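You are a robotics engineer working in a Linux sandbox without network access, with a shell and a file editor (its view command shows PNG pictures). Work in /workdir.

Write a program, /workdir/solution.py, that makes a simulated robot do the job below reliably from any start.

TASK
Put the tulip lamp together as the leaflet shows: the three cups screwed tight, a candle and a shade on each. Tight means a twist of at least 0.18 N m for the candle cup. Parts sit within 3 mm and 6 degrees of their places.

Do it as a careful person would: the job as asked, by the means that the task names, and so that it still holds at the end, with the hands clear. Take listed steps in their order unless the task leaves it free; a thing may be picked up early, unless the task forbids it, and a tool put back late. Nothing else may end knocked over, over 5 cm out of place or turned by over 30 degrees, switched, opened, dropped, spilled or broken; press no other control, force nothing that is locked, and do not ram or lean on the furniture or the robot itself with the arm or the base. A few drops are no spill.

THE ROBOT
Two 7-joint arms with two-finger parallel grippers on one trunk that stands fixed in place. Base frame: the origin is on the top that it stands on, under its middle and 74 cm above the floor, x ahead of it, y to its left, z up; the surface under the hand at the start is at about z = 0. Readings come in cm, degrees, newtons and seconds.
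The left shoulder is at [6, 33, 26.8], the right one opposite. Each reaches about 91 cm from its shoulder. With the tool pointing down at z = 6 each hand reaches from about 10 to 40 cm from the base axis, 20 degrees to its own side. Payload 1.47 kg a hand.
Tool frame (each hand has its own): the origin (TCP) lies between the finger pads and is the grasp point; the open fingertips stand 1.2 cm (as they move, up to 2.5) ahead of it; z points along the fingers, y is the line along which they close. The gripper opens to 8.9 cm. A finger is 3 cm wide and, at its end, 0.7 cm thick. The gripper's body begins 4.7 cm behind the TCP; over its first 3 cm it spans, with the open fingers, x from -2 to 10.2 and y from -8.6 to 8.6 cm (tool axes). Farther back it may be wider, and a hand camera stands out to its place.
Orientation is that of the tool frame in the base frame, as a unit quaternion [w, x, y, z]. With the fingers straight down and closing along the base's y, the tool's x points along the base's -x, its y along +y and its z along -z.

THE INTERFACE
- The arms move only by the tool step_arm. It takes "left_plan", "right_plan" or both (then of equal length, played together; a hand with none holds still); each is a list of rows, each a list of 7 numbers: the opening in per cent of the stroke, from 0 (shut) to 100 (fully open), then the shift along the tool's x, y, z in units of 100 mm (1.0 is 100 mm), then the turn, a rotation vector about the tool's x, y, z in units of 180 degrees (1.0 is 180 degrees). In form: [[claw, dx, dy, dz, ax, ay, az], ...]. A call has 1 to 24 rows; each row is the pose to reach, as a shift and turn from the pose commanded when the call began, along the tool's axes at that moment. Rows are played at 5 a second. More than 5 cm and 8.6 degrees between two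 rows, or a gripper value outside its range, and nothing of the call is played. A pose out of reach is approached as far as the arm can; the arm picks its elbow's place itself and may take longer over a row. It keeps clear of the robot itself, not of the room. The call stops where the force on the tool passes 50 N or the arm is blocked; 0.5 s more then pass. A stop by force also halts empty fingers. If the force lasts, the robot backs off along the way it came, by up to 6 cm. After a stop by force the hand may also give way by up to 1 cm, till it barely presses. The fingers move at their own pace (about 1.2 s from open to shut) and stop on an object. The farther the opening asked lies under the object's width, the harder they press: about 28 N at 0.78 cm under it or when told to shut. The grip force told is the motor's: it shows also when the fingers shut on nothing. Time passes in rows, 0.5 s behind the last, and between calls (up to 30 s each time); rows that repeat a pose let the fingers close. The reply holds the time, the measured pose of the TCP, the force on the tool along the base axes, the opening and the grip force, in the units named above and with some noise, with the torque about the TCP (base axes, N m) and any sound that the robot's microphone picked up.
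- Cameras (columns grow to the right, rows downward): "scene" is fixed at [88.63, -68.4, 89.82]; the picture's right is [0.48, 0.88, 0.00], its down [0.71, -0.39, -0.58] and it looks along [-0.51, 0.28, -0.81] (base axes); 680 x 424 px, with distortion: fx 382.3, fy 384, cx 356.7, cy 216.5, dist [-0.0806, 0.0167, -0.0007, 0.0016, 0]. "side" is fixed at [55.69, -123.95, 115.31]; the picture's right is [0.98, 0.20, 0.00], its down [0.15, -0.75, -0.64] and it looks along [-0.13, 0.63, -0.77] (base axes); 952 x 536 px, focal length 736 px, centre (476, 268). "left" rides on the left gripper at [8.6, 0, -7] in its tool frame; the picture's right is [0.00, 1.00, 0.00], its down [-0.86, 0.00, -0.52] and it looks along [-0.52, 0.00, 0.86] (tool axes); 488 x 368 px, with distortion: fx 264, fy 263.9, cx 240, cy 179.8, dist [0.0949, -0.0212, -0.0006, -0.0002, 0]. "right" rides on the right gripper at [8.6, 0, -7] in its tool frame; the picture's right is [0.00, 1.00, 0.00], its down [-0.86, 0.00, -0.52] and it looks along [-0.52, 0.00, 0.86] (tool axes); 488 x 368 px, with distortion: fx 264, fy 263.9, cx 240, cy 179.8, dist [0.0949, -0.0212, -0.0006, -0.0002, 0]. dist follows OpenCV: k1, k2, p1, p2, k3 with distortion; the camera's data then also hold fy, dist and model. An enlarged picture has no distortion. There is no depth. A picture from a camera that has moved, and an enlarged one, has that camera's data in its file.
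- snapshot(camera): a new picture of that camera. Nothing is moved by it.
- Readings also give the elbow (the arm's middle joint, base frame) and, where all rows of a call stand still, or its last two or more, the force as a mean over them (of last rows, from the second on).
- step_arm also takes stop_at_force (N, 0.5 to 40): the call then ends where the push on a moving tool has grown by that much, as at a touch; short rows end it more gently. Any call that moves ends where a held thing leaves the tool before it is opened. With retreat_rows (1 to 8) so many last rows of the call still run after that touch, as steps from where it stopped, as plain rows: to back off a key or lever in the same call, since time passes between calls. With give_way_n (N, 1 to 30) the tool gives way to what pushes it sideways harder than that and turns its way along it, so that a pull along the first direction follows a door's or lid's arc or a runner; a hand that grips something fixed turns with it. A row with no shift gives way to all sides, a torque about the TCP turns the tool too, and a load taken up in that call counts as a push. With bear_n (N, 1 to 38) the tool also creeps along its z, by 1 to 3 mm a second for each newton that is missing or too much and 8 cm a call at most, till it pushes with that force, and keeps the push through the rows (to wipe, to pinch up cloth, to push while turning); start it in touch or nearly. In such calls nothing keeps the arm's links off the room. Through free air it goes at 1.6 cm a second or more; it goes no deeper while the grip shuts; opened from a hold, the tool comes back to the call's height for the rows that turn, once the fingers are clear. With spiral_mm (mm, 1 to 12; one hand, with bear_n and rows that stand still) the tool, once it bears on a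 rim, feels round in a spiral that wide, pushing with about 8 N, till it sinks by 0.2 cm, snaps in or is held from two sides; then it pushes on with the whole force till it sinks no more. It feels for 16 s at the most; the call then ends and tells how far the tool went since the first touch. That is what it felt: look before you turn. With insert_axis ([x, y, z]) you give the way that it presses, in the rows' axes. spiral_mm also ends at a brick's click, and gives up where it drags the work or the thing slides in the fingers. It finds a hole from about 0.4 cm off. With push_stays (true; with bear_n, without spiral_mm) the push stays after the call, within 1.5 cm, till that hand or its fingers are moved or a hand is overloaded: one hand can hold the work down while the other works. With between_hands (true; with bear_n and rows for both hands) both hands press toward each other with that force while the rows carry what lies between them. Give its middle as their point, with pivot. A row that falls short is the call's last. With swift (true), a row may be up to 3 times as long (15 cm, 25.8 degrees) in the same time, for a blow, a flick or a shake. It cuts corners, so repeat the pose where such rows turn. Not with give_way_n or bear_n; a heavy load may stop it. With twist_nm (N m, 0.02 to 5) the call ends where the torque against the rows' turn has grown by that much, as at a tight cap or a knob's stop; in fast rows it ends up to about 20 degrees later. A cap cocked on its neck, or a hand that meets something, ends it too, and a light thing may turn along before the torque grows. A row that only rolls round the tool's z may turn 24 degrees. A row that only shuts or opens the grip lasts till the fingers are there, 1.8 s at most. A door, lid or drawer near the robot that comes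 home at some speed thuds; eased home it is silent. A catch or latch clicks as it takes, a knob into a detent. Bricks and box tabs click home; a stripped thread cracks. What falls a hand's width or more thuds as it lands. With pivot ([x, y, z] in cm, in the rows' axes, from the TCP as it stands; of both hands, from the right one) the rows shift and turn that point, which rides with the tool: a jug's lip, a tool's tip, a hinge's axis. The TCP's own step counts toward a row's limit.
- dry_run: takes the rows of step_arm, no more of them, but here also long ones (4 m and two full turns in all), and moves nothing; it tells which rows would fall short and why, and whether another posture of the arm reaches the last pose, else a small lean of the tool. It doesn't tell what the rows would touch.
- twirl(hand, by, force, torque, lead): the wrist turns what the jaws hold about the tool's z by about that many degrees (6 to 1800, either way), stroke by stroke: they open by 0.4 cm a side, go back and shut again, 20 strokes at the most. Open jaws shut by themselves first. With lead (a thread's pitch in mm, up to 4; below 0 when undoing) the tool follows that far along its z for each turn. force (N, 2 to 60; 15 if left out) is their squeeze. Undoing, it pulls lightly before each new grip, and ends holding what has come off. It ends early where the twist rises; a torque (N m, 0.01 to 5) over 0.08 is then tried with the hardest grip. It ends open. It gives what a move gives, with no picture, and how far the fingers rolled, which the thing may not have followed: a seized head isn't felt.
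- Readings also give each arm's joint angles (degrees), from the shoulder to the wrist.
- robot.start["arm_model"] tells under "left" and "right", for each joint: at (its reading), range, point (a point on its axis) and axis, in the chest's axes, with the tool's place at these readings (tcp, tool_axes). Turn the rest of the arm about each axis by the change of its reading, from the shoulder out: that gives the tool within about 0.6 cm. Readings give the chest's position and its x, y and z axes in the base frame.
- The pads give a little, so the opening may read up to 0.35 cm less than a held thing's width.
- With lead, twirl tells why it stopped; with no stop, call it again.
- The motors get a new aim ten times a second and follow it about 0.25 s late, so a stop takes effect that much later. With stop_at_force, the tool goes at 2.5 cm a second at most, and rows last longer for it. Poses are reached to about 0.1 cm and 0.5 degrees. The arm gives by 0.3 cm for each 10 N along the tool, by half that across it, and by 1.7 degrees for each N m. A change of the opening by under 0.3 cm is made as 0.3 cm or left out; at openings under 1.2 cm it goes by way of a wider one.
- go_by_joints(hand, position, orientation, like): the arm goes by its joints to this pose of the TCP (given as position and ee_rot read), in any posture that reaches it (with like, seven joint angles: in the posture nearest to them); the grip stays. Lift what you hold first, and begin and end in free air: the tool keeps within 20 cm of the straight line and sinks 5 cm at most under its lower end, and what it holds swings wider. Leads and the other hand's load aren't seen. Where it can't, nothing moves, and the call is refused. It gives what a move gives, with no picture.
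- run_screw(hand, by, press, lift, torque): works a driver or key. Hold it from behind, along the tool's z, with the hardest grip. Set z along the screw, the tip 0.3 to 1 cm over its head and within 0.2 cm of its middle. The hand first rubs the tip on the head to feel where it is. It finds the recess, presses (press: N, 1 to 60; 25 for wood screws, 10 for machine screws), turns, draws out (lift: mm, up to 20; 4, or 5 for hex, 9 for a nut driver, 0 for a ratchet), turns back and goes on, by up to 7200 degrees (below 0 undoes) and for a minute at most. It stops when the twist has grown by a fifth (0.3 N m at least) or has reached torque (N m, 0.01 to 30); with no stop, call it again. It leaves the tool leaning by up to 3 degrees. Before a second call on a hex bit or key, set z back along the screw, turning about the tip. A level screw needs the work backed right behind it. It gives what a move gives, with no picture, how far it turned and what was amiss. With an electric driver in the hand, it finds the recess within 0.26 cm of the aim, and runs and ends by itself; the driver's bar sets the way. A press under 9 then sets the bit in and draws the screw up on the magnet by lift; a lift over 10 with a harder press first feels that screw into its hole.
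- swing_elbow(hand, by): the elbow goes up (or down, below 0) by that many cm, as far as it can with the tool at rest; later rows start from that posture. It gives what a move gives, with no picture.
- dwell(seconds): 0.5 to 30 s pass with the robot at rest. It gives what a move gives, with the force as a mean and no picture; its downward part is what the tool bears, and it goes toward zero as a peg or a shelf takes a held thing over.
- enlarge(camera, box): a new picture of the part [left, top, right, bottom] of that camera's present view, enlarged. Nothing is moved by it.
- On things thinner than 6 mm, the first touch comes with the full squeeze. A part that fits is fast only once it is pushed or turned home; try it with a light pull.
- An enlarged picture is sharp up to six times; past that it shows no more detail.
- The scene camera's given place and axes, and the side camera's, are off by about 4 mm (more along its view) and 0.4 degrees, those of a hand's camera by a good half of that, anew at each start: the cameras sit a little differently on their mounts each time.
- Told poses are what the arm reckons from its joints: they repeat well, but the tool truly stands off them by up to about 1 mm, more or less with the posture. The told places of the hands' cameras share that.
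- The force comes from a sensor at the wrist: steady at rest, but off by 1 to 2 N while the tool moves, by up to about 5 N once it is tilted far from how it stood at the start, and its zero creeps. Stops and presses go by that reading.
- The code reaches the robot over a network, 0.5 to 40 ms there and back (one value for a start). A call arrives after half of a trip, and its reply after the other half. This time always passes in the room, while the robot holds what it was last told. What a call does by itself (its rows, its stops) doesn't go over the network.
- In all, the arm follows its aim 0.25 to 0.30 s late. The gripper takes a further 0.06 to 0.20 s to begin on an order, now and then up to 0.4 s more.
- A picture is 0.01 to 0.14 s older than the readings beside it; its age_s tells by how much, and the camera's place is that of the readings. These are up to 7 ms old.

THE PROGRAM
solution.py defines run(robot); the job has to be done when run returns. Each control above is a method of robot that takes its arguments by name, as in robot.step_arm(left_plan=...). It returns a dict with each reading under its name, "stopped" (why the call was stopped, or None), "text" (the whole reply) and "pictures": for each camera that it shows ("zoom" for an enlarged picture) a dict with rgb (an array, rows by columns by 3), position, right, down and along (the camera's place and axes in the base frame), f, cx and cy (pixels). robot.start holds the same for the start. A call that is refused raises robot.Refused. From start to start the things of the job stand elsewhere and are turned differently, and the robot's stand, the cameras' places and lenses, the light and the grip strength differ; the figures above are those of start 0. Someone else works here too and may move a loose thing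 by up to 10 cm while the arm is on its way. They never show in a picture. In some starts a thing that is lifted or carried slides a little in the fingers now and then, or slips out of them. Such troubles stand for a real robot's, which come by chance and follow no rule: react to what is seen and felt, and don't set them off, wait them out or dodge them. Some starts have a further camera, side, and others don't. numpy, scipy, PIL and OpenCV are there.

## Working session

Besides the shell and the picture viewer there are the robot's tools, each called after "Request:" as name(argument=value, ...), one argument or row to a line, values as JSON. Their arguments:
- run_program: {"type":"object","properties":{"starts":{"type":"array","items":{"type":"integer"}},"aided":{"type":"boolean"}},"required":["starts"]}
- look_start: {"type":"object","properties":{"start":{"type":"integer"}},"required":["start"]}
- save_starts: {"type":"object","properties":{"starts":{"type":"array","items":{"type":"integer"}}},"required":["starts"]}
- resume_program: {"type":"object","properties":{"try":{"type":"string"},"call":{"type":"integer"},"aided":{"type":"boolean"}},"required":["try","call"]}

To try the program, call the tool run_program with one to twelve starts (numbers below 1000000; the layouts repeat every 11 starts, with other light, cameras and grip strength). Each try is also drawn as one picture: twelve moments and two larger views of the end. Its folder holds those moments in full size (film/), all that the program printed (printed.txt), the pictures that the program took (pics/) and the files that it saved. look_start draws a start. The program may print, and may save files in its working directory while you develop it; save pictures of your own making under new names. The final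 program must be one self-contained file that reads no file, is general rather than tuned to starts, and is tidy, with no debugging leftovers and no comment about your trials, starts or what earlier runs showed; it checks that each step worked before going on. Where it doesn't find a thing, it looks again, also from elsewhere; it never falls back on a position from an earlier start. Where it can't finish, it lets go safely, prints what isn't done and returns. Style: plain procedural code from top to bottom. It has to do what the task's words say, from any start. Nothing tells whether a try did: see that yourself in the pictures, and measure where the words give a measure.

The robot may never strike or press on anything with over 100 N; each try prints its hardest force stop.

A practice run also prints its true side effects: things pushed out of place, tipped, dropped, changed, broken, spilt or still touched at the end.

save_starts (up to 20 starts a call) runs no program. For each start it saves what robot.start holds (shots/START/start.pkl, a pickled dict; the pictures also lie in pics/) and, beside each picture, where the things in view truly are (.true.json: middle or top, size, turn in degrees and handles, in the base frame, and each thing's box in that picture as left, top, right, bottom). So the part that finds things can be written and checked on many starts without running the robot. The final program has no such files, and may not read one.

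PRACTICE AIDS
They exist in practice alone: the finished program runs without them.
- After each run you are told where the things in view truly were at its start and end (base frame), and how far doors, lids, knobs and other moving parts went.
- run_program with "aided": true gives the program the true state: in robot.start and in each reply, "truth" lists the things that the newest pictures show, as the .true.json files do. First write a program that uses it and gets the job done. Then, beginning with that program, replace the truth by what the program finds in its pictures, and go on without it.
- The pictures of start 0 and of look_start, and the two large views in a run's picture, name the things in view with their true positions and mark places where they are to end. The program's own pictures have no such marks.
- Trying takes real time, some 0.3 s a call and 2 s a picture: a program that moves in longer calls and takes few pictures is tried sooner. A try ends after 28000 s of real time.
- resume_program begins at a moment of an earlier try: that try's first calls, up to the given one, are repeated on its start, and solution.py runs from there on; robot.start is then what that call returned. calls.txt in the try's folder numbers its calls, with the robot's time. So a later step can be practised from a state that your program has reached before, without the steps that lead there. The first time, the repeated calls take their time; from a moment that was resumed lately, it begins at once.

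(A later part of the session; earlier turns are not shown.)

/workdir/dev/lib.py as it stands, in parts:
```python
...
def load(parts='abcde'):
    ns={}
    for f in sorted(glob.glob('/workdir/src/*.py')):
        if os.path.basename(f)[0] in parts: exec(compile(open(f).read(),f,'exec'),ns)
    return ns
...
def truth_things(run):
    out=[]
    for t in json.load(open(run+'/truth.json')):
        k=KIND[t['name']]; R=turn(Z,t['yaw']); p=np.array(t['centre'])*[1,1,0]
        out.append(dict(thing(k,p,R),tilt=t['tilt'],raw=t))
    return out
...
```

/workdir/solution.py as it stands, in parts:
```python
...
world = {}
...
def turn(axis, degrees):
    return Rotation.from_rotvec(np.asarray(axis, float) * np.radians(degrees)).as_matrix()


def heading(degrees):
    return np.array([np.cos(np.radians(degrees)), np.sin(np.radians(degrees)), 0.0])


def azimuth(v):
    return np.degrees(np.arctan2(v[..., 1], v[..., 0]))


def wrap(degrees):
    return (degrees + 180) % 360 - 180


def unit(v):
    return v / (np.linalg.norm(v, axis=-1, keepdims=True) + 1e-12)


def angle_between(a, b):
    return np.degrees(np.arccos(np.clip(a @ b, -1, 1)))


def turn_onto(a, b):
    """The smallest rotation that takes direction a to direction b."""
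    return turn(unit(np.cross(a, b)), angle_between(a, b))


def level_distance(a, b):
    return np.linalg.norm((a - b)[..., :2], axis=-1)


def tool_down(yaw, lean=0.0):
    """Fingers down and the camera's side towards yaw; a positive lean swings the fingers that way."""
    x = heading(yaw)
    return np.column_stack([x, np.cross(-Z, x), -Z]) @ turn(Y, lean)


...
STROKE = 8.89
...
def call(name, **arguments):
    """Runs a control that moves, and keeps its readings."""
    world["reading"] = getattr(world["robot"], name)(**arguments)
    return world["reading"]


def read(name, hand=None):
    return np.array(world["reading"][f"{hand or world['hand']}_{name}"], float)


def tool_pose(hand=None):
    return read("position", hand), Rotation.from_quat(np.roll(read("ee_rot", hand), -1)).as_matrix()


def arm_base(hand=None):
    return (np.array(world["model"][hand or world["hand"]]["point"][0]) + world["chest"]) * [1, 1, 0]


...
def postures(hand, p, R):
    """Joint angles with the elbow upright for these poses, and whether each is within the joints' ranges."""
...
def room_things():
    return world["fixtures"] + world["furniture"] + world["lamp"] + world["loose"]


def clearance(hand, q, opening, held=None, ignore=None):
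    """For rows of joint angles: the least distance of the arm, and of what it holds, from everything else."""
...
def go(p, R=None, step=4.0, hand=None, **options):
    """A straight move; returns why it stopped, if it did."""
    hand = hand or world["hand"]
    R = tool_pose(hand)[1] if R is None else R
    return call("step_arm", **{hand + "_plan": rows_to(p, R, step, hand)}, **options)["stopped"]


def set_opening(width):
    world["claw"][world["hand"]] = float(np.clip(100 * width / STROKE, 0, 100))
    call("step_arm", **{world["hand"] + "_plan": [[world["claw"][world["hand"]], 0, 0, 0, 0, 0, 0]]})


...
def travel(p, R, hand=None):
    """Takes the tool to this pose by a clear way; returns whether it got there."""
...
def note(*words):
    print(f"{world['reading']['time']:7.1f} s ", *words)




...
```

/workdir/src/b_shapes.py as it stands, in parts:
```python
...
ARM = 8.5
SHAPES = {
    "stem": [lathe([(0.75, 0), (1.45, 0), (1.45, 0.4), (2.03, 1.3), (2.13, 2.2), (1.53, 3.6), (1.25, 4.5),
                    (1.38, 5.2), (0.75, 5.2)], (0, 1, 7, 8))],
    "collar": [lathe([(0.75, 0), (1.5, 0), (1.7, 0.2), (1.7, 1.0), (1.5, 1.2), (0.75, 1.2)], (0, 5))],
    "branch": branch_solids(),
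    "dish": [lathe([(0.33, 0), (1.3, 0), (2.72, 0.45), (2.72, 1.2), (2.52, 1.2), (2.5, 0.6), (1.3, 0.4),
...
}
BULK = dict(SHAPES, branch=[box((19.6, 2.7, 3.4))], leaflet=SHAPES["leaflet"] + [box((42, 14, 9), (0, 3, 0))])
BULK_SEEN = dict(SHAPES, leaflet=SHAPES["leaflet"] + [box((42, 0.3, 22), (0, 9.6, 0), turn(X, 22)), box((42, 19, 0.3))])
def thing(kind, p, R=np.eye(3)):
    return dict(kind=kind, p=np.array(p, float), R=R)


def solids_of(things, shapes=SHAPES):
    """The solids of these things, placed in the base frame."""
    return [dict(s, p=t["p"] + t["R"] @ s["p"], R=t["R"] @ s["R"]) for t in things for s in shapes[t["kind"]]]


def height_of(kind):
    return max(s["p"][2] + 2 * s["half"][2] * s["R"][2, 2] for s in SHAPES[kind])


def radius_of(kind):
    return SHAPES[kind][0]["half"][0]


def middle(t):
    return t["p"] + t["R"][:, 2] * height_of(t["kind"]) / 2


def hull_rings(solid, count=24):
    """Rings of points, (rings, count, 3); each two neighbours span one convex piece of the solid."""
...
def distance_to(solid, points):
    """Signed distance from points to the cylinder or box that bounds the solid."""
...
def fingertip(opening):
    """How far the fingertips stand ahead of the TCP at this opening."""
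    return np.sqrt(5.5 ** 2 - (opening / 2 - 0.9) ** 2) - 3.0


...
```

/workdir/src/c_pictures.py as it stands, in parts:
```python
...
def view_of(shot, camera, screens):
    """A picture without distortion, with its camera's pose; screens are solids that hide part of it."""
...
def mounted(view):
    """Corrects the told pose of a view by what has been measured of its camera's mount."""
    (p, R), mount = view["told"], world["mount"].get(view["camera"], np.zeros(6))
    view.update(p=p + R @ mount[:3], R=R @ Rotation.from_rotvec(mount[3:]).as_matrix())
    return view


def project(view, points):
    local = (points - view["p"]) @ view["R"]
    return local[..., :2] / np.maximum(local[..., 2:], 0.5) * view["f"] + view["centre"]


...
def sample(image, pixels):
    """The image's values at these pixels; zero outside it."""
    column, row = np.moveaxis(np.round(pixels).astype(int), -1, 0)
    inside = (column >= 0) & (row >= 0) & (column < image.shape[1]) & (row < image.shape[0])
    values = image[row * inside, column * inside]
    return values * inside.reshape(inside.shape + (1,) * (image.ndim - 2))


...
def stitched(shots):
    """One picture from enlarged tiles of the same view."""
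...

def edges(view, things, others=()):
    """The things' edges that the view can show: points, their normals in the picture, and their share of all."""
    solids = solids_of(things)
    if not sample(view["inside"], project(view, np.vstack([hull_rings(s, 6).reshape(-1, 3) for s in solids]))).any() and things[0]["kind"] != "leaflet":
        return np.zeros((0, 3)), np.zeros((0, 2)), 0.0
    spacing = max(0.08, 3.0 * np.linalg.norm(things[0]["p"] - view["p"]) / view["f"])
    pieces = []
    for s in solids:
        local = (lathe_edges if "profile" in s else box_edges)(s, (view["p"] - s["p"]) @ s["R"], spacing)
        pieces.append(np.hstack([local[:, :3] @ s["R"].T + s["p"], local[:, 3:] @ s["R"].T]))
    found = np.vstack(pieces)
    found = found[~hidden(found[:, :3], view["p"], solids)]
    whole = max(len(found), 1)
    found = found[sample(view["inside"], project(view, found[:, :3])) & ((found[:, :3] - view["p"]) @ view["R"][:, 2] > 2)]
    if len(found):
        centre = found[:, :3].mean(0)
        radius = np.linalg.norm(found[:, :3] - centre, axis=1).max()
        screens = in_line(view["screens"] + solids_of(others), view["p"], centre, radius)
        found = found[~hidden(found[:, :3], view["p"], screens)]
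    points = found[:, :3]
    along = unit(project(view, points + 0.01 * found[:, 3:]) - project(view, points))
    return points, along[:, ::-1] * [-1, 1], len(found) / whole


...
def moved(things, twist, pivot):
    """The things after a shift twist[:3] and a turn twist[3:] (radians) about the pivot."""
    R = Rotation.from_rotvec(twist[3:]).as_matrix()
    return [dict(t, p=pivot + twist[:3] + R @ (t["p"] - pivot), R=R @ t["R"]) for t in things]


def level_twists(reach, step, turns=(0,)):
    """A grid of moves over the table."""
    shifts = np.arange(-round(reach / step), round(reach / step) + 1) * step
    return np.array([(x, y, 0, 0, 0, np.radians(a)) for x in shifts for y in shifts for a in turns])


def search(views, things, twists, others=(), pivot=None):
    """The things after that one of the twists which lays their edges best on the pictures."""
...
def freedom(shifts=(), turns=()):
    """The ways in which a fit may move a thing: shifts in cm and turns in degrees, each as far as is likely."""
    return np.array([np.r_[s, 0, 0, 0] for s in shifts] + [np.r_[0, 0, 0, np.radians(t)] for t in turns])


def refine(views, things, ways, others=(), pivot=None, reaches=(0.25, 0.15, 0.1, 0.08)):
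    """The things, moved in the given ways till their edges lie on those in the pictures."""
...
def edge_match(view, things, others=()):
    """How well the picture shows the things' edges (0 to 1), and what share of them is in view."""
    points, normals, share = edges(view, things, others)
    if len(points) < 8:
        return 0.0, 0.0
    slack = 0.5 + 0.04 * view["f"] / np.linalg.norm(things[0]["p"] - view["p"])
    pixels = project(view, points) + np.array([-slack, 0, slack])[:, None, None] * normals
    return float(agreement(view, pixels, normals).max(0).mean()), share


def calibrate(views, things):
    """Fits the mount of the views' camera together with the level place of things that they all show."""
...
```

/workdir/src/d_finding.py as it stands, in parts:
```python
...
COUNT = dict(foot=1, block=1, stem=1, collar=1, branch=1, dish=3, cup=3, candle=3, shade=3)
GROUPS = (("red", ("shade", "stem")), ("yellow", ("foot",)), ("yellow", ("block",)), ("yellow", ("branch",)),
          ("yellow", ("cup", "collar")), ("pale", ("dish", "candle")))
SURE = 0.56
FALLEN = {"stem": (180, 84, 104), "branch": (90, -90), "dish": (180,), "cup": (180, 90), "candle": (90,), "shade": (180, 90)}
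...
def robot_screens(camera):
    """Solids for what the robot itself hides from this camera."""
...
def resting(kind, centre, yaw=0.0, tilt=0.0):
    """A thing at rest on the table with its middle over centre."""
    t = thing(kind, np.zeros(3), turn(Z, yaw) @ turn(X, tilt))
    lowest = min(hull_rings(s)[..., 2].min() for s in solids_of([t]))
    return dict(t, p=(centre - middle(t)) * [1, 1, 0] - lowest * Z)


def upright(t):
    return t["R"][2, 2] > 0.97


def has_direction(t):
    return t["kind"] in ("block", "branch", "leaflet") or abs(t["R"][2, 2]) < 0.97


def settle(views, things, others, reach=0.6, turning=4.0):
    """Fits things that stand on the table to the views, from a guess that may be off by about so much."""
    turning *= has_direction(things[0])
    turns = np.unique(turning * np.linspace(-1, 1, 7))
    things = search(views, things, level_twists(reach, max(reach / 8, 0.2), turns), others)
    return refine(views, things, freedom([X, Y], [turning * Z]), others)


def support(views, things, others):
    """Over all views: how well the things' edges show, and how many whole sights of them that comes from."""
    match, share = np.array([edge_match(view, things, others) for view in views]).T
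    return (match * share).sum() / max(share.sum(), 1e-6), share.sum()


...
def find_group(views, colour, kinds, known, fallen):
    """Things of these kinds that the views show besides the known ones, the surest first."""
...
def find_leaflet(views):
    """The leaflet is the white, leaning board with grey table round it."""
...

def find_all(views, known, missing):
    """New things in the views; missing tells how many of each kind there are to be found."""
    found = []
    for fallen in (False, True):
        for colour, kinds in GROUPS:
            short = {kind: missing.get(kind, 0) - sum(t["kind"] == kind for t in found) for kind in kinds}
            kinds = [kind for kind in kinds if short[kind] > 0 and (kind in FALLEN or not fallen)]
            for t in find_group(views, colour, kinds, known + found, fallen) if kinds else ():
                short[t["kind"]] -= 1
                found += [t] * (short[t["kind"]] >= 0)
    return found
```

```bash
cd /workdir; cat > src/f_looking.py <<'E'
# ---------------------------------------------------------------- looking round

PARK = (0, 17, 42, 8)
SURVEY = [(10, 27, 35, 10), (30, 52, 35, 25), (2, 58, 35, 25), (-28, 44, 35, 15), (-72, 44, 35, 22), (-90, 24, 35, 15),
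          (-45, 26, 35, 10)]
SECOND_SURVEY = [(-105, 36, 38, 25), (-85, 52, 36, 35), (-55, 56, 36, 30), (-45, 38, 30, 25), (-12, 42, 32, 30),
                 (15, 64, 34, 45), (42, 40, 32, 25), (70, 24, 36, 15), (-10, 18, 30, -5)]


def polar_pose(hand, bearing, reach, height, lean):
    """A pose by bearing (outwards counts as positive) and reach from the arm's base."""
    bearing *= 1 if hand == "left" else -1
    return arm_base(hand) + reach * heading(bearing) + height * Z, tool_down(bearing, lean)


def picture_size(camera):
    return np.array(world["start"]["pictures"][camera]["rgb"].shape[1::-1])


def enlarged(camera, low, high):
    """The part of the camera's view between two corners, given as shares of its size."""
    size = picture_size(camera)
    box = [int(v) for v in np.r_[low * size, high * size]]
    return world["robot"].enlarge(camera=camera, box=box)["pictures"]["zoom"]


def wide_view(camera, tiled=True):
    if tiled:
        corners = np.array([(0, 0), (0.46, 0), (0, 0.46), (0.46, 0.46)])
        shot = stitched([enlarged(camera, corner, corner + 0.54) for corner in corners])
    else:
        shot = enlarged(camera, np.zeros(2), np.ones(2))
    return view_of(shot, camera, robot_screens(camera))


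def close_view(centre, radius):
    """An enlarged picture of a ball, by the working hand's camera."""
    hand = world["hand"]
    (p, R), lens = tool_pose(), world["lens"][hand]
    eye = dict(lens, p=p + R @ lens["p"], R=R @ lens["R"])
    size = picture_size(hand)
    half = np.clip(1.25 * radius * eye["f"] / np.linalg.norm(centre - eye["p"]) / size[1], 1 / 12, 0.5)
    spot = np.clip(project(eye, centre) / size, half, 1 - half)
    return view_of(enlarged(hand, spot - half, spot + half), hand, robot_screens(hand))


def lens_of(hand):
    """The hand's camera in its tool frame."""
    shot, (p, R) = world["start"]["pictures"][hand], tool_pose(hand)
    return dict(p=(shot["position"] - p) @ R, R=R.T @ np.column_stack([shot["right"], shot["down"], shot["along"]]),
                f=shot["f"], centre=np.array([shot["cx"], shot["cy"]]))


def rest():
    call("dwell", seconds=0.5)


def size_of(t):
    return 10.0 if t["kind"] == "branch" else np.hypot(height_of(t["kind"]) / 2, radius_of(t["kind"]))


def held_things():
    """What the hand holds, in the base frame."""
    if not world["held"]:
        return []
    p, R = tool_pose()
    return [thing(world["held"]["kind"], p + R @ world["held"]["p"], R @ world["held"]["R"])]


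def known_things(without=None):
    return [t for t in world["furniture"] + world["lamp"] + world["loose"] if t is not without] + held_things()


def forget(t):
    world["loose"] = [other for other in world["loose"] if other is not t]


def missing_things():
    known = known_things()
    return {kind: count - sum(t["kind"] == kind for t in known) for kind, count in COUNT.items() if kind != "foot"}


def update_map(views):
    """Brings the list of loose things into line with the views."""
    unseen = []
    for t in world["loose"]:
        others = known_things(t)
        if support(views, [t], others)[1] < 0.6:
            unseen.append(t)
            continue
        fitted = settle(views, [t], others)[0]
        match = support(views, [fitted], others)[0]
        if match > SURE:
            t.update(fitted)
        elif match < 0.42:
            note("the", t["kind"], "is no longer at", t["p"][:2].round(1))
            forget(t)
    missing = missing_things()
    for t in find_all(views, known_things(), missing, [t["kind"] for t in unseen]):
        missing[t["kind"]] -= 1
        earlier = [old for old in unseen if old["kind"] == t["kind"] and level_distance(old["p"], t["p"]) < 12]
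        if missing[t["kind"]] < 0 and earlier:
            forget(earlier[0])
        world["loose"].append(t)


def survey_views(poses):
    views = []
    for pose in poses:
        if travel(*polar_pose(world["hand"], *pose)):
            rest()
            views.append(wide_view(world["hand"]))
    return views


def complete_map():
    """Looks from further places for as long as things are missing."""
    idle = "left" if world["hand"] == "right" else "right"
    if max(missing_things().values()) > 0:
        update_map([wide_view(idle)])
    for pose in SECOND_SURVEY:
        if max(missing_things().values()) > 0:
            views = survey_views([pose])
            if views:
                update_map(views)
    lacking = {kind: count for kind, count in missing_things().items() if count > 0}
    if lacking:
        note("not found:", lacking)


def look_for_lost(near):
    """Looks for a lost part, first round the place where it was last, then all over the table."""
    hand = world["hand"]
    offset = near - arm_base()
    bearing = azimuth(offset) * (1 if hand == "left" else -1)
    first = (bearing, np.clip(np.linalg.norm(offset[:2]) - 4, 20, 60), 35, 25)
    for poses in ([first], SURVEY):
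        views = survey_views(poses)
        if views:
            update_map(views)
        if max(missing_things().values()) <= 0:
            return
    complete_map()


def measure_foot(foot, views):
    """Looks at the foot from four sides: measures the camera's mount, the foot's place and its key's direction."""
    hand, key_views = world["hand"], []
    bearing = azimuth(foot["p"] - arm_base())
    for yaw, height in ((-135, 24), (-45, 17), (45, 24), (135, 17)):
        if travel(foot["p"] + height * Z, tool_down(bearing + yaw)):
            rest()
            views = views + [close_view(foot["p"] + Z, 6.3)]
            key_views.append(close_view(foot["p"] + 11 * Z, 2.6))
    foot = calibrate(views, [foot])[0]
    key_views = [mounted(view) for view in key_views]
    keys = [thing("key", foot["p"], turn(Z, yaw)) for yaw in range(0, 180, 5)]
    pin = [thing("pin", foot["p"])]
    key = max(keys, key=lambda k: support(key_views + views[:1], [k], pin)[0])
    foot = calibrate(views + key_views, [dict(key, kind="foot")])[0]
    key = refine(key_views, [dict(foot, kind="key")], freedom([], [5 * Z]), pin, foot["p"], (0.1, 0.08, 0.05, 0.05))[0]
    note("foot at", foot["p"][:2].round(2), "key along", round(azimuth(key["R"][:, 0]), 1),
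         "mount", (world["mount"][hand] * [10, 10, 10, 57, 57, 57]).round(2), "match", support(key_views, [key], pin)[0].round(2))
    return dict(key, kind="foot")


def map_room():
    """Parks both arms, chooses the one nearer to the foot and finds everything; returns whether it can begin."""
    for hand in ("left", "right"):
        p, R = tool_pose(hand)
        go(p * [1, 1, 0] + max(p[2], 37) * Z, R, hand=hand)
    for _ in range(2):
        parked = [travel(*polar_pose(hand, *PARK), hand=hand) for hand in ("left", "right")]
        if all(parked):
            break
    rest()
    first = {camera: wide_view(camera) for camera in ("left", "right", "scene")}
    feet = find_all(list(first.values()), [], dict(foot=1))
    for hand in sorted(("left", "right"), key=lambda h: level_distance(arm_base(h), feet[0]["p"]) if feet else 0):
        world["hand"] = hand
        views = [first[hand]] + survey_views(SURVEY)
        feet = find_all(views, [], dict(foot=1))
        if feet:
            break
        travel(*polar_pose(hand, *PARK))
    else:
        return False
    world["lamp"] = calibrate(views, feet)
    leaflet = find_leaflet(views) or find_leaflet(views + survey_views([p for p in SECOND_SURVEY if p[2] > 33]))
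    if leaflet:
        world["furniture"] = [leaflet]
        world["wall"] = leaflet["R"][:, 1], leaflet["p"] @ leaflet["R"][:, 1] + 16
    world["lamp"] = [measure_foot(world["lamp"][0], views)]
    update_map(views)
    complete_map()
    standing = [t["p"][:2] for t in room_things()]
    world["table"] = cv2.convexHull(np.array(standing, np.float32))
    return True
E
cat > src/g_picking.py <<'E'
# ---------------------------------------------------------------- picking up

# For a part that stands upright and is taken from above: the fingertips' height on it, and its width there.
STRAIGHT_GRIP = dict(stem=(4.35, 2.85), collar=(0.25, 3.4), branch=(0.8, 2.7), dish=(0.25, 5.45), cup=(1.45, 4.15),
                     candle=(4.0, 1.9), shade=(4.3, 5.55))
# For any other grip: the height on the part where the pads meet it, and its width there.
WAIST_GRIP = dict(stem=(2.1, 4.25), collar=(0.6, 3.4), branch=(2.2, 2.7), dish=(0.8, 5.45), cup=(1.9, 4.15),
                  candle=(3.8, 1.9), shade=(4.2, 5.6))
LEANS = ((0,), (-8, 8, -16, 16), (-24, 24, -31, 32), (42, 52, 61))
LEAN_RANGE = (-32, 64)
SQUEEZE = 0.95


def grasp_pose(part, yaw, lean):
    """The tool's pose for taking the part, and the part's width between the pads."""
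    R = tool_down(yaw, lean)
    if lean == 0 and upright(part):
        height, width = STRAIGHT_GRIP[part["kind"]]
        return part["p"] + (height + fingertip(width)) * Z, R, width
    height, width = WAIST_GRIP[part["kind"]]
    contact = part["p"] + height * part["R"][:, 2]
    towards_low_corner = -np.clip(lean / 16, -1, 1) * (contact[2] < 1.5)
    p = contact - R @ [towards_low_corner, 0, fingertip(width) - 0.9]
    lowest = min((p + R @ [x, 0, fingertip(width)])[2] for x in (-1.5, 1.5))
    return p + max(0, 0.22 - lowest) * Z, R, width


def standoff(part, lean):
    """How far back along the fingers the hand waits and looks before it takes the part."""
    top = middle(part)[2] * 2
    return 7.0 if lean > 35 else max(7.0, top / 2 + 4.5)


def grasp_yaws(part):
    if part["kind"] == "branch":
        return azimuth(part["R"][:, 0]) + np.array([0, 180])
    if has_direction(part):
        return azimuth(part["R"][:, 2]) + np.array([0, 180])
    return azimuth(part["p"] - arm_base()) + np.arange(-165, 166, 15)


def righting(part, yaw, lean):
    """The lean at which to put the part down again, and how many degrees from upright it then still is."""
    axis = part["R"][:, 2]
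    needed = np.degrees(np.arctan2(axis @ heading(yaw), axis[2]))
    if abs(needed) > 135:
        quarter = 95 if part["kind"] == "dish" else 92
        options = [(lean + quarter, 90), (lean - quarter, 90), (lean, 180)]
    else:
        options = [(lean + needed, 0), (lean, abs(needed) + 1)]
    for new, left in options:
        if LEAN_RANGE[0] - 10 < new < LEAN_RANGE[1] + 10:
            return np.clip(new, *LEAN_RANGE), left


def rate_grasps(part, choices):
    """For choices of (yaw, lean): grasps that the arm can reach and approach, with the room that each has."""
    hand, grasps, poses = world["hand"], [], []
    for yaw, lean in choices:
        p, R, width = grasp_pose(part, yaw, lean)
        back = standoff(part, lean)
        grasps.append(dict(part=part, yaw=yaw, lean=lean, p=p, R=R, width=width, back=back))
        poses += [(p - share * back * R[:, 2], R) for share in (0, 0.25, 0.5, 0.75, 1)]
    q, inside = postures(hand, np.array([p for p, _ in poses]), np.array([R for _, R in poses]))
    rated = []
    for grasp, q_way, ok in zip(grasps, q.reshape(-1, 5, 7), inside.reshape(-1, 5).all(1)):
        if not ok or np.abs(np.diff(q_way, axis=0)).max() > 30:
            continue
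        for spare in (2.0, 1.1):
            opening = min(grasp["width"] + spare, STROKE)
            gaps = clearance(hand, q_way, opening, ignore=part)
            room = min(gaps.min(), gaps[-1] - 0.5)
            if room > (0.6 if spare > 1.5 else 0.15):
                worth = min(room, 2.0) + 0.5 * spare - 0.004 * abs(q_way[0, 6]) - 0.02 * abs(grasp["lean"])
                rated.append(dict(grasp, opening=opening, worth=worth))
                break
    return rated


def best_grasp(parts):
    """The best grasp on any of the parts: from straight above if possible, else one that brings it nearer to that."""
    found = []
    for leans in LEANS:
        for part in parts:
            if part["kind"] == "branch" and not upright(part):
                continue
            choices = [(yaw, lean) for yaw in grasp_yaws(part) for lean in leans
                       if not any(abs(wrap(yaw - y)) < 20 and lean == l for y, l in part.get("failed", ()))]
            for grasp in rate_grasps(part, choices) if choices else ():
                grasp["put_lean"], left = righting(part, grasp["yaw"], grasp["lean"])
                grasp["direct"] = grasp["lean"] == 0 and upright(part)
                found.append((grasp["worth"] - left + 3 * upright(part), left, grasp))
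        if any(left == 0 for _, left, _ in found):
            break
    return max(found, key=lambda entry: entry[0])[2] if found else None


def confirm(part, reach):
    """Refits a loose part in a close picture; returns whether it is there."""
    view, others = close_view(middle(part), size_of(part) + reach), known_things(part)
    fitted = settle([view], [part], others, reach)[0]
    match, share = edge_match(view, [fitted], others)
    if part["kind"] in ("stem", "dish") and abs(part["R"][2, 2]) > 0.97 and part.get("unproven", True):
        flipped = resting(part["kind"], middle(fitted), 0, 180 * upright(part))
        flipped = settle([view], [flipped], others, 1.0)[0]
        part["unproven"] = False
        if edge_match(view, [flipped], others)[0] > match + 0.06:
            part.update(p=flipped["p"], R=flipped["R"])
            return False
    debug("confirm", view, [fitted], others, match, share, (fitted["p"] - part["p"]).round(2))
    if match < 0.45 or share < 0.25:
        return False
    part.update(p=fitted["p"], R=fitted["R"])
    return True


def regrasp(grasp):
    """The same grasp on the part where it is now known to be, or None if that has no room."""
    part = grasp["part"]
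    yaw = grasp["yaw"]
    if has_direction(part):
        yaw = min(grasp_yaws(part), key=lambda other: abs(wrap(other - grasp["yaw"])))
    rated = rate_grasps(part, [(yaw, grasp["lean"])])
    return dict(grasp, **rated[0]) if rated else None


def holds(width):
    return abs(float(read("opening")) - width) < 0.55 and float(read("finger_force")) > 8


def pick(grasp):
    """Takes the part; returns whether the hand has it."""
    part = grasp["part"]

    def give_up(why, back=0.0):
        note("could not take the", part["kind"] + ":", why)
        part.setdefault("failed", []).append((grasp["yaw"], grasp["lean"]))
        if back:
            set_opening(grasp["opening"])
            go(grasp["p"] - back * grasp["R"][:, 2], grasp["R"], 2.0)
        return False

    set_opening(grasp["opening"])
    if not travel(grasp["p"] - grasp["back"] * grasp["R"][:, 2], grasp["R"]):
        return give_up("no way there")
    rest()
    update_map([wide_view(world["hand"], tiled=False)])
    if not any(t is part for t in world["loose"]):
        return False
    if not confirm(part, 0.8):
        forget(part)
        return False
    fresh = regrasp(grasp)
    if fresh is None:
        return give_up("no room for the hand")
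    if abs(fresh["opening"] - grasp["opening"]) > 0.1:
        set_opening(fresh["opening"])
    grasp = fresh
    go(grasp["p"] - (grasp["back"] - 1) * grasp["R"][:, 2], grasp["R"])
    if go(grasp["p"], grasp["R"], 0.5, stop_at_force=6) or np.linalg.norm(tool_pose()[0] - grasp["p"]) > 0.4:
        return give_up("the fingers did not get down to it", grasp["back"])
    if not confirm(part, 0.5):
        forget(part)
        return give_up("it is not between the fingers", grasp["back"])
    p, R, _ = grasp_pose(part, azimuth(grasp["R"][:, 0]), grasp["lean"])
    if level_distance(p, tool_pose()[0]) > 0.12:
        go(p, R, 0.3, stop_at_force=6)
    set_opening(grasp["width"] - SQUEEZE)
    if not holds(grasp["width"]):
        return give_up(f"the opening reads {read('opening')}", grasp["back"])
    p, R = tool_pose()
    forget(part)
    world["held"] = dict(thing(part["kind"], (part["p"] - p) @ R, R.T @ part["R"]), width=grasp["width"])
    world["held"]["p"][1] -= middle(world["held"])[1]
    go(p - grasp["back"] * R[:, 2], R, 1.5)
    return still_held()


def still_held():
    """Checks the grip; where the part has gone, opens the hand and looks for it."""
    if world["held"] and not holds(world["held"]["width"]):
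        note("the", world["held"]["kind"], "has slipped out")
        world["held"] = None
        set_opening(STROKE)
        look_for_lost(tool_pose()[0])
    return world["held"] is not None


def measure_held():
    """Refits the held part in the hand; returns whether the picture shows it there."""
    before = held_things()[0]
    p, R = tool_pose()
    x, y, z = R.T
    view = close_view(middle(before), size_of(before) + 0.5)
    ways = freedom([0.15 * x, 0.04 * y, 0.06 * z], [0.3 * x, 1.0 * y] + [1.0 * z] * (before["kind"] == "branch"))
    pads = p + (fingertip(world["held"]["width"]) - 0.7) * z
    fitted = refine([view], [before], ways, pivot=pads)
    match = edge_match(view, fitted)[0]
    if match < 0.7:
        slides = np.array([np.r_[a * x + b * z, np.radians(c) * y] for a in np.arange(-1.2, 1.21, 0.1)
                           for b in np.arange(-0.6, 1.51, 0.15) for c in range(-24, 25, 4)])
        other = [before]
        for scale in (1.0, 0.3):
            other = search([view], other, slides * scale, pivot=pads)
        other = refine([view], other, ways * 2, pivot=pads)
        if edge_match(view, other)[0] > match + 0.05:
            fitted, match = other, edge_match(view, other)[0]
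    old = world["held"]["p"]
    if match > 0.45:
        world["held"].update(p=(fitted[0]["p"] - p) @ R, R=R.T @ fitted[0]["R"])
    debug("held", view, fitted, [], match, old.round(2), world["held"]["p"].round(2), np.degrees(Rotation.from_matrix(fitted[0]["R"] @ before["R"].T).as_rotvec() @ R).round(1))
    return match > 0.45


def free_spots(kind):
    """Places on the table within easy reach, those with much room and near the hand first."""
    base, here = arm_base(), tool_pose()[0]
    spots = np.array([base + reach * heading(a) for reach in range(28, 60, 3) for a in range(-180, 180, 5)])
    spots = spots[[cv2.pointPolygonTest(world["table"], (float(x), float(y)), True) > 0 for x, y, _ in spots]]
    room = np.min([distance_to(solid, spots + 1.0 * Z) for solid in solids_of(room_things(), BULK)], 0)
    worth = np.minimum(room, 14 if kind == "branch" else 9) - 0.04 * level_distance(spots, here)
    return spots[np.argsort(-worth)][:40]


def put_down(lean):
    """Sets the held part on a free spot with the tool at this lean, and lets go."""
    hand, held = world["hand"], world["held"]
    opening = min(held["width"] + 1.4, STROKE)

    def pose_for(spot, yaw):
        R = tool_down(yaw, lean)
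        part = thing(held["kind"], R @ held["p"], R @ held["R"])
        lowest = min(hull_rings(s)[..., 2].min() for s in solids_of([part]))
        return spot - middle(part) * [1, 1, 0] - lowest * Z, R

    for spot in free_spots(held["kind"]):
        for swing in (0, -30, 30, -60, 60, -90, 90):
            yaw = azimuth(spot - arm_base()) + swing
            p, R = pose_for(spot, yaw)
            way = np.array([p, p + 3 * Z, p + 6 * Z, p - 3.5 * R[:, 2], p - 7 * R[:, 2]])
            q, inside = postures(hand, way, np.array([R] * 5))
            if not inside.all() or clearance(hand, q, opening).min() < 0.3 or clearance(hand, q[:3], opening, held).min() < 0.3:
                continue
            arrived = travel(p + 6 * Z, R)
            if not still_held():
                return
            if not arrived:
                continue
            rest()
            measure_held()
            update_map([wide_view(hand, tiled=False)])
            if clearance(hand, q, opening).min() < 0.2 or clearance(hand, q[:3], opening, held).min() < 0.2:
                continue
            axis = R @ held["R"][:, 2]
            if axis[2] > 0.9:
                lean += np.clip(np.degrees(np.arctan2(axis @ heading(yaw), axis[2])), LEAN_RANGE[0] - lean, LEAN_RANGE[1] - lean)
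            p, R = pose_for(spot, yaw)
            go(p + 1.0 * Z, R, 1.5, stop_at_force=8)
            go(p - 0.15 * Z, R, 0.12, stop_at_force=3)
            if not still_held():
                return
            part = held_things()[0]
            world["held"] = None
            set_opening(opening)
            go(tool_pose()[0] - 7 * R[:, 2], R, 1.5)
            tilt = angle_between(part["R"][:, 2], Z)
            tilt = 0 if tilt < 30 else min(FALLEN.get(part["kind"], (0,)) + (0,), key=lambda other: abs(other - tilt))
            yaw = azimuth(part["R"][:, 0]) if part["kind"] == "branch" else azimuth(part["R"][:, 2]) + 90
            world["loose"].append(resting(part["kind"], middle(part), yaw, tilt))
            return
    raise RuntimeError(f"there is no free spot for the {held['kind']}")


def fetch(kind):
    """Gets a part of this kind into the hand, upright and held from above; returns whether it did."""
    searches = 0
    for _ in range(14):
        parts = [t for t in world["loose"] if t["kind"] == kind]
        grasp = best_grasp(parts)
        if grasp is None and searches < 2 and (not parts or searches == 0):
            searches += 1
            look_for_lost(world["last_aim"])
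            continue
        if grasp is None and parts:
            near = [t for t in world["loose"] if t["kind"] in STRAIGHT_GRIP and not t.get("cleared")
                    and 0 < min(level_distance(middle(t), middle(part)) for part in parts) < size_of(t) + 9]
            grasp = best_grasp(near)
            for part in parts:
                part["failed"] = []
            if grasp is None:
                continue
        if grasp is None:
            return False
        world["last_aim"] = grasp["p"]
        note("taking the", grasp["part"]["kind"], "at", middle(grasp["part"]).round(1), "lean", grasp["lean"])
        if pick(grasp):
            if grasp["direct"] and grasp["part"]["kind"] == kind:
                return True
            put_down(grasp["put_lean"])
    return False
E
cat > src/h_building.py <<'E'
# ---------------------------------------------------------------- building

# Heights of the undersides on the middle post; the outer posts' are lower by DROP.
SEAT = dict(stem=2.0, collar=7.2, branch=8.4, dish=11.8, cup=12.2, candle=14.0, shade=14.6)
# Heights of the underside at which a part has to find its way onto or into something.
ENTRIES = dict(stem=(13.4, 11.8, 8.4), collar=(13.4, 11.8, 8.4), branch=(13.4, 11.8), dish=(13.4,), cup=(13.4,),
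               candle=(15.8,), shade=(21.6, 15.8))
DROP = 2.4
THREAD = 0.3
TIGHT = 0.25


def seat_of(kind, post):
    """Where this part belongs: post 0 is the middle, -1 and 1 are the branch's ends."""
    foot = world["lamp"][0]
    return dict(thing(kind, foot["p"] + post * ARM * foot["R"][:, 0] + (SEAT[kind] - DROP * abs(post)) * Z, foot["R"]),
                post=post)


def tool_for(part_p, yaw):
    """The tool's pose that has the held part upright at this point, the camera towards yaw."""
    held = world["held"]
    R = tool_down(yaw)
    R = turn_onto(R @ held["R"][:, 2], Z) @ R
    if held["kind"] == "branch":
        R = turn(Z, wrap(2 * (yaw - azimuth(R @ held["R"][:, 0]))) / 2) @ R
    return part_p - R @ held["p"], R


def side_for(post):
    """The camera's side over this post: along the branch, and outwards at its ends."""
    foot = world["lamp"][0]
    along = foot["R"][:, 0]
    return azimuth(along * (post or np.sign(along @ (foot["p"] - arm_base()) + 1e-6)))


def measure_lamp(focus):
    """Refits the lamp by what is seen round this point; returns whether it is there."""
    view, lamp = close_view(focus, 3.6), world["lamp"]
    view["focus"] = focus, 3.8
    others, pivot = world["loose"] + held_things(), lamp[0]["p"]
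    ways = freedom([0.15 * X, 0.15 * Y], [1.0 * Z] * (level_distance(focus, pivot) > 4))
    shift = search([view], lamp, level_twists(0.8, 0.08), others)[0]["p"] - pivot
    swing = np.cross(focus - pivot, shift)[2] / ARM ** 2
    fitted = moved(lamp, np.r_[shift - np.cross(swing * Z, focus - pivot), swing * Z], pivot)
    fitted = refine([view], fitted, ways, others, fitted[0]["p"], (0.12, 0.1, 0.06, 0.06))
    match = edge_match(view, fitted, others)[0]
    debug("lamp", view, fitted, others, match, (fitted[0]["p"] - pivot).round(2), round(azimuth(fitted[0]["R"][:, 0]), 1))
    if match > 0.45:
        world["lamp"] = fitted
    return match > 0.45


def find_lamp_again():
    """Finds the lamp where it has been moved; returns whether it did."""
    hand, offset = world["hand"], world["lamp"][0]["p"] - arm_base()
    bearing = azimuth(offset) * (1 if hand == "left" else -1)
    views = survey_views([(bearing + swing, np.linalg.norm(offset), 40, 15) for swing in (-25, 25)])
    others = world["furniture"] + held_things()
    feet = find_all(views, others, dict(foot=1)) if views else []
    if not feet:
        return False
    pivot = world["lamp"][0]["p"]
    turned = [moved(world["lamp"], np.r_[feet[0]["p"] - pivot, np.radians(a) * Z], pivot) for a in range(-40, 41, 4)]
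    lamp = max(turned, key=lambda things: support(views, things, others)[0])
    world["lamp"] = refine(views, lamp, freedom([X, Y], [3 * Z]), others, lamp[0]["p"])
    update_map(views)
    return True


def part_height():
    return held_things()[0]["p"][2]


def lower_to(height, entries):
    """Lowers the held part, slowly wherever it may meet something; returns whether nothing stopped it."""
    p, R = tool_pose()
    start, levels = part_height(), []
    level = start
    while level > height + 1e-3:
        careful = any(-0.3 < level - entry < 0.75 for entry in (*entries, height))
        level = max(height, level - (0.11 if careful else 0.45))
        levels.append(level)
    for first in range(0, len(levels), 24):
        here, axes = tool_pose()
        shifts = [(p + (level - start) * Z - here) @ axes / 10 for level in levels[first:first + 24]]
        rows = [[world["claw"][world["hand"]], *map(float, shift), 0, 0, 0] for shift in shifts]
        if call("step_arm", **{world["hand"] + "_plan": rows}, stop_at_force=4)["stopped"]:
            return False
    return True


def insert(seat, goal, entries):
    """Lowers the held part to the goal height, feeling for the way where it meets a rim; returns whether it did."""
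    hand, felt = world["hand"], 0
    idle_force = read("wrist_force")
    for _ in range(8):
        free = lower_to(goal, entries)
        if not holds(world["held"]["width"]):
            return False
        push = read("wrist_force") - idle_force
        short = part_height() - goal + 0.03 * max(push[2], 0)
        debug("lower", None, [], [], free, "short", round(short, 2), "push", push.round(1))
        if short < 0.22:
            return True
        p, R = tool_pose()
        if np.linalg.norm(push[:2]) > 1.5:
            go(p + unit(push * [1, 1, 0]) * min(0.12, 0.03 + 0.015 * np.linalg.norm(push[:2])) + 0.05 * Z, R)
        elif push[2] > 1.0:
            felt += 1
            if felt > 2:
                return False
            reply = call("step_arm", **{hand + "_plan": [[world["claw"][hand], 0, 0, 0, 0, 0, 0]]},
                 bear_n=6, spiral_mm=3, insert_axis=[float(v) for v in -Z @ R])
            debug("spiral", None, [], [], reply["stopped"], (tool_pose()[0] - p).round(2))
    return False


def check_seat(seat, yaw):
    """Looks at a post from the side above; returns the part as it stands there, or None if it isn't there."""
    rest()
    view = close_view(middle(seat), size_of(seat) + 1.2)
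    others = [t for t in known_things() if not (t["kind"] == seat["kind"] and t.get("post") == seat["post"])]
    ways = freedom([0.03 * X, 0.03 * Y, 0.3 * Z], [0.7 * X, 0.7 * Y] + [2 * Z] * (seat["kind"] == "branch"))
    part = refine([view], [seat], ways, others, seat["p"])[0]
    match = edge_match(view, [part], others)[0]
    debug("seat", view, [part], others, match, (part["p"] - seat["p"]).round(2), round(angle_between(part["R"][:, 2], Z), 1))
    if match > 0.62:
        return part
    view = close_view(middle(seat) + 3 * Z, size_of(seat) + 4.5)
    rises = [dict(seat, p=seat["p"] + rise * Z) for rise in np.arange(0, 12.1 if SEAT[seat["kind"]] < 9 else 3, 0.3)]
    fits = [refine([view], search([view], [t], level_twists(0.3, 0.1), others), ways * 4, others)[0] for t in rises]
    best = max(fits, key=lambda t: edge_match(view, [t], others)[0])
    other_match = edge_match(view, [best], others)[0]
    debug("seat2", view, [best], others, other_match, (best["p"] - seat["p"]).round(2), round(angle_between(best["R"][:, 2], Z), 1))
    if other_match > max(0.55, match + 0.08):
        return best
    return part if match > 0.45 else None


def tighten(seat):
    """Screws down the cup that stands between the fingers; returns whether the twist rose at its seat."""
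    hand = world["hand"]
    for _ in range(3):
        reply = call("twirl", hand=hand, by=1800, lead=1.0, torque=TIGHT)
        world["claw"][hand] = float(np.clip(100 * read("opening") / STROKE, 0, 100))
        rolled = float(reply.get("fingers rolled", 0))
        note("the cup was turned by", rolled, "degrees:", reply["stopped"])
        if "torque" in str(reply["stopped"]):
            return True
    return False


def install(kind, post):
    """Puts the held part on the lamp; returns whether it is seated there."""
    held, drop = world["held"], DROP * abs(post)
    entries = [entry - drop for entry in ENTRIES[kind]]
    for attempt in range(4):
        seat, yaw = seat_of(kind, post), side_for(post)
        above = seat["p"] * [1, 1, 0] + (entries[0] + (1.2 if kind == "shade" else 3.5)) * Z
        arrived = travel(*tool_for(above, yaw))
        if not still_held():
            return False
        if not arrived:
            continue
        rest()
        if not measure_held() or abs(held["R"][2, 2]) < 0.975 or abs(middle(held)[0]) > 0.9:
            note("the", kind, "does not sit well in the fingers")
            break
        if not measure_lamp(above * [1, 1, 0] + (entries[-1 if kind == "shade" else 0] - 1.3) * Z):
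            find_lamp_again()
            continue
        seat, yaw = seat_of(kind, post), side_for(post)
        go(*tool_for(seat["p"] * [1, 1, 0] + (entries[0] + 0.7) * Z, yaw), 1.0)
        goal = seat["p"][2] + dict(stem=0.1, cup=THREAD - 0.05, candle=-0.05, shade=-0.05).get(kind, 0.03)
        home = insert(seat, goal, entries)
        p, R = tool_pose()
        if not home:
            note("the", kind, "did not go down")
            if not holds(held["width"]):
                set_opening(held["width"] + 1.4)
            go(p + (entries[0] + 2 - part_height()) * Z, R, 1.0)
            if not still_held():
                return False
            continue
        offset = (held_things()[0]["p"] - p) * [1, 1, 0]
        world["held"] = None
        set_opening(held["width"] + 1.4)
        if kind == "cup":
            go(p + offset, tool_down(yaw), 0.3)
            if not tighten(seat):
                note("the cup did not get tight")
        return leave_and_check(seat)
    put_down(0)
    return False


def leave_and_check(seat):
    """Lifts the open hand off a part that it has set down, and sees whether that is in its place."""
    kind = seat["kind"]
    p, R = tool_pose()
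    top = max(seat["p"][2] + height_of(kind), 13.4 - DROP * abs(seat["post"]))
    go(p * [1, 1, 0] + (top + 5) * Z, R, 1.5)
    part = check_seat(seat, 0)
    if part is None:
        note("the", kind, "is not on the lamp")
        look_for_lost(seat["p"])
        return False
    if abs(part["p"][2] - seat["p"][2]) > 0.28 or angle_between(part["R"][:, 2], Z) > 5:
        note("the", kind, "stands", round(part["p"][2] - seat["p"][2], 2), "cm too high")
        world["loose"].append(dict(part, unproven=False))
        return False
    if kind == "branch":
        swing = np.radians(wrap(2 * (azimuth(part["R"][:, 0]) - azimuth(seat["R"][:, 0]))) / 2)
        world["lamp"] = moved(world["lamp"] + [seat], np.r_[0, 0, 0, swing * Z], seat["p"])
    else:
        world["lamp"].append(seat)
    return True


def run(robot):
    start = robot.start
    world.update(robot=robot, start=start, reading=start, model=start["arm_model"], hand="left", held=None,
                 chest=np.array(start["chest position"]), claw=dict(left=100.0, right=100.0), mount={},
                 wall=None, furniture=[], lamp=[], loose=[])
    world["lens"] = {hand: lens_of(hand) for hand in ("left", "right")}
    world["fixtures"] = [thing("trunk", [0, 0, 0])] + [thing("column", arm_base(hand)) for hand in ("left", "right")]
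    steps = [("stem", 0), ("collar", 0), ("branch", 0)]
    steps += [(kind, post) for kind in ("dish", "cup", "candle") for post in (0, -1, 1)]
    steps += [("shade", post) for post in (-1, 1, 0)]
    if not map_room():
        print("Not done: the lamp's foot was not found.")
        return
    world["last_aim"] = world["lamp"][0]["p"]
    while steps:
        kind, post = steps[0]
        if not any(fetch(kind) and install(kind, post) for _ in range(4)):
            break
        note("the", kind, "is on post", post)
        steps.pop(0)
    travel(*polar_pose(world["hand"], *PARK))
    print("Not done: " + ", ".join(f"{kind} on post {post}" for kind, post in steps) if steps else "The lamp is together.")
E
python - <<'E'
s=open('/workdir/src/b_shapes.py').read()
s=s.replace('BULK = dict','SHAPES.update(key=SHAPES["foot"][2:3], pin=SHAPES["foot"][1::2])\nBULK = dict')
open('/workdir/src/b_shapes.py','w').write(s)
s=open('/workdir/src/c_pictures.py').read()
s=s.replace('''    found = np.vstack(pieces)
''','''    found = np.vstack(pieces)
    if "focus" in view:
        found = found[np.linalg.norm(found[:, :3] - view["focus"][0], axis=1) < view["focus"][1]]
''').replace('''np.linalg.norm(things[0]["p"] - view["p"]) / view["f"])''','''distance_seen(view, things) / view["f"])''').replace('''/ np.linalg.norm(things[0]["p"] - view["p"])
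''','''/ distance_seen(view, things)
''').replace('''def edges(view''','''def distance_seen(view, things):
    return np.linalg.norm(view.get("focus", [middle(things[0])])[0] - view["p"])


def edges(view''')
s=s.replace('''    if not sample(view["inside"], project(view, np.vstack([hull_rings(s, 6).reshape(-1, 3) for s in solids]))).any() and things[0]["kind"] != "leaflet":
''','''    corners = project(view, np.vstack([hull_rings(s, 6).reshape(-1, 3) for s in solids]))
    if (corners.max(0) < 0).any() or (corners.min(0) > view["rgb"].shape[1::-1]).any():
''')
open('/workdir/src/c_pictures.py','w').write(s)
s=open('/workdir/src/d_finding.py').read()
a=s.index('def find_all')
s=s[:a]+'''def find_all(views, known, missing, elsewhere=()):
    """New things in the views: the missing numbers of each kind, and upright ones of kinds thought to be elsewhere."""
    found = []
    for fallen in (False, True):
        for colour, kinds in GROUPS:
            short = {kind: missing.get(kind, 0) - sum(t["kind"] == kind for t in found) for kind in kinds}
            kinds = [k for k in kinds if (short[k] > 0 and k in FALLEN if fallen else short[k] > 0 or k in elsewhere)]
            for t in find_group(views, colour, kinds, known + found, fallen) if kinds else ():
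                if short[t["kind"]] > 0 or t["kind"] in elsewhere and not fallen and t["match"] > 0.72:
                    found.append(t)
                    short[t["kind"]] -= 1
    return found
'''
open('/workdir/src/d_finding.py','w').write(s)
E
cat > dev/dbg.py <<'E'


# ---- development only
import pickle, os
def debug(tag, view, things, others, *words):
    n = world["dbg"] = world.get("dbg", 0) + 1
    note(f"  [{n}]", tag, things[0]["kind"] if things else "", *[round(float(w), 2) if isinstance(w, float) else w for w in words])
    if view is not None:
        im = view["rgb"][:, :, ::-1].copy()
        for u, v in project(view, edges(view, things, others)[0]):
            cv2.circle(im, (int(round(u)), int(round(v))), 0, (0, 255, 0), -1)
        cv2.imwrite(f"d{n:03d}_{tag}.jpg", im, [1, 92])
        keep = {k: v for k, v in view.items() if k in ("f", "centre", "camera", "told", "screens", "p", "R", "focus")}
        keep["png"] = cv2.imencode(".png", view["rgb"])[1]
        pickle.dump(dict(tag=tag, view=keep, things=things, others=others, tool=tool_pose(), mount=world["mount"], opening=float(read("opening")), time=world["reading"]["time"]), open(f"d{n:03d}.pkl", "wb"))
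E
cat > dev/build.sh <<'E'
cd /workdir; (for f in src/*.py; do cat $f; echo; echo; done; cat dev/dbg.py) > solution.py; python -c "import solution"; wc -l solution.py
E
sh dev/build.sh
python - <<'E'
import sys; sys.path.insert(0,'dev')
from lib import *
for s in (1,2,5,6,8,9,15,21,'0','4','7'):
    run=f'runs/012_start{s}' if isinstance(s,int) else f'runs/011_start{s}'
    T=truth_things(run); sg=[t for t in T if t['kind']=='foot'][0]['p'][1]>0
    L=json.load(open('runs/012_start%d/log.json'%(2 if sg else 1))); hand='left' if sg else 'right'
    world.update(model=L['model'],chest=np.array(L['chest']),hand=hand,reading=dict(L['log'][0]['reading'],time=0))
    F=pickle.load(open(run+'/found.pkl','rb'))
    lf=F[0]; world.update(furniture=[lf],lamp=[F[1]],loose=F[2:],wall=(lf['R'][:,1],lf['p']@lf['R'][:,1]+16))
    out=[]; t0=time.time()
    for k in ['stem','collar','branch']+['dish']*3+['cup']*3+['candle']*3+['shade']*3:
        P=[t for t in world['loose'] if t['kind']==k]; g=best_grasp(P)
        if g is None: out.append(f'{k}:NONE{[t["p"][:2].round().tolist() for t in P]}'); forget(P[0]); continue
        if g['lean'] or g['opening']-g['width']<1.5: out.append(f"{k}:r{level_distance(g['p'],arm_base()):.0f} l{g['lean']}>{g['put_lean']:.0f} y{wrap(g['yaw']-azimuth(g['p']-arm_base())):.0f} w{g['worth']:.1f}")
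        forget(g['part'])
    print(s,'%.0fs'%(time.time()-t0),out)
E
```

```text
1656 solution.py
1 3s ['collar:r20 l-16>-16 y-15 w2.6', 'cup:r15 l-31>-31 y43 w2.3', 'cup:r38 l-31>-31 y-29 w2.0']
2 2s ['stem:r15 l32>32 y-137 w1.6', 'dish:r73 l8>8 y30 w2.7', 'dish:r13 l-31>-31 y15 w2.4']
5 2s ['branch:r51 l0>0 y-41 w1.0', 'dish:r19 l-16>-16 y0 w1.7', 'cup:r23 l-16>-16 y0 w2.7']
6 2s ['collar:r24 l0>0 y-15 w0.6', 'dish:r23 l-8>-8 y0 w2.8', 'dish:r12 l-31>-31 y0 w2.1', 'cup:r36 l0>0 y75 w0.5', 'candle:r16 l-16>-16 y0 w0.5']
8 2s ['dish:r21 l-16>-16 y-46 w2.4', 'dish:r15 l-31>-31 y46 w2.3', 'cup:r35 l-16>-16 y-30 w0.7', 'cup:r11 l-31>-31 y0 w1.4']
9 2s ['stem:r74 l8>8 y0 w2.8', 'dish:r15 l32>32 y-135 w1.7', 'cup:r16 l-31>-31 y-58 w2.3']
15 2s ['dish:r16 l-31>-31 y45 w2.3', 'cup:r14 l-31>-31 y-43 w1.3', 'shade:r43 l0>0 y0 w0.7', 'shade:r16 l-16>-16 y0 w0.8']
21 2s ['candle:r14 l-31>-31 y0 w2.4', 'candle:r11 l-31>-31 y0 w1.7', 'shade:r23 l0>0 y45 w0.7', 'shade:r18 l-16>-16 y0 w2.3']
0 2s ['stem:r75 l8>8 y30 w2.7', 'collar:NONE[[14.0, -28.0]]', 'branch:r40 l-16>-16 y111 w1.4', 'dish:r19 l-16>-16 y-31 w1.8', 'cup:r18 l-16>-16 y0 w2.0']
4 2s ['dish:r16 l-31>-31 y45 w2.3', 'cup:r14 l-31>-31 y-43 w1.2', 'shade:r43 l-8>-8 y30 w2.7', 'shade:r16 l-16>-16 y0 w0.8']
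7 3s ['dish:r23 l-8>-8 y-30 w2.7', 'dish:r33 l-16>-16 y-46 w1.9', 'dish:r13 l32>32 y-134 w0.5', 'candle:r14 l-31>59 y-8 w2.4']
```

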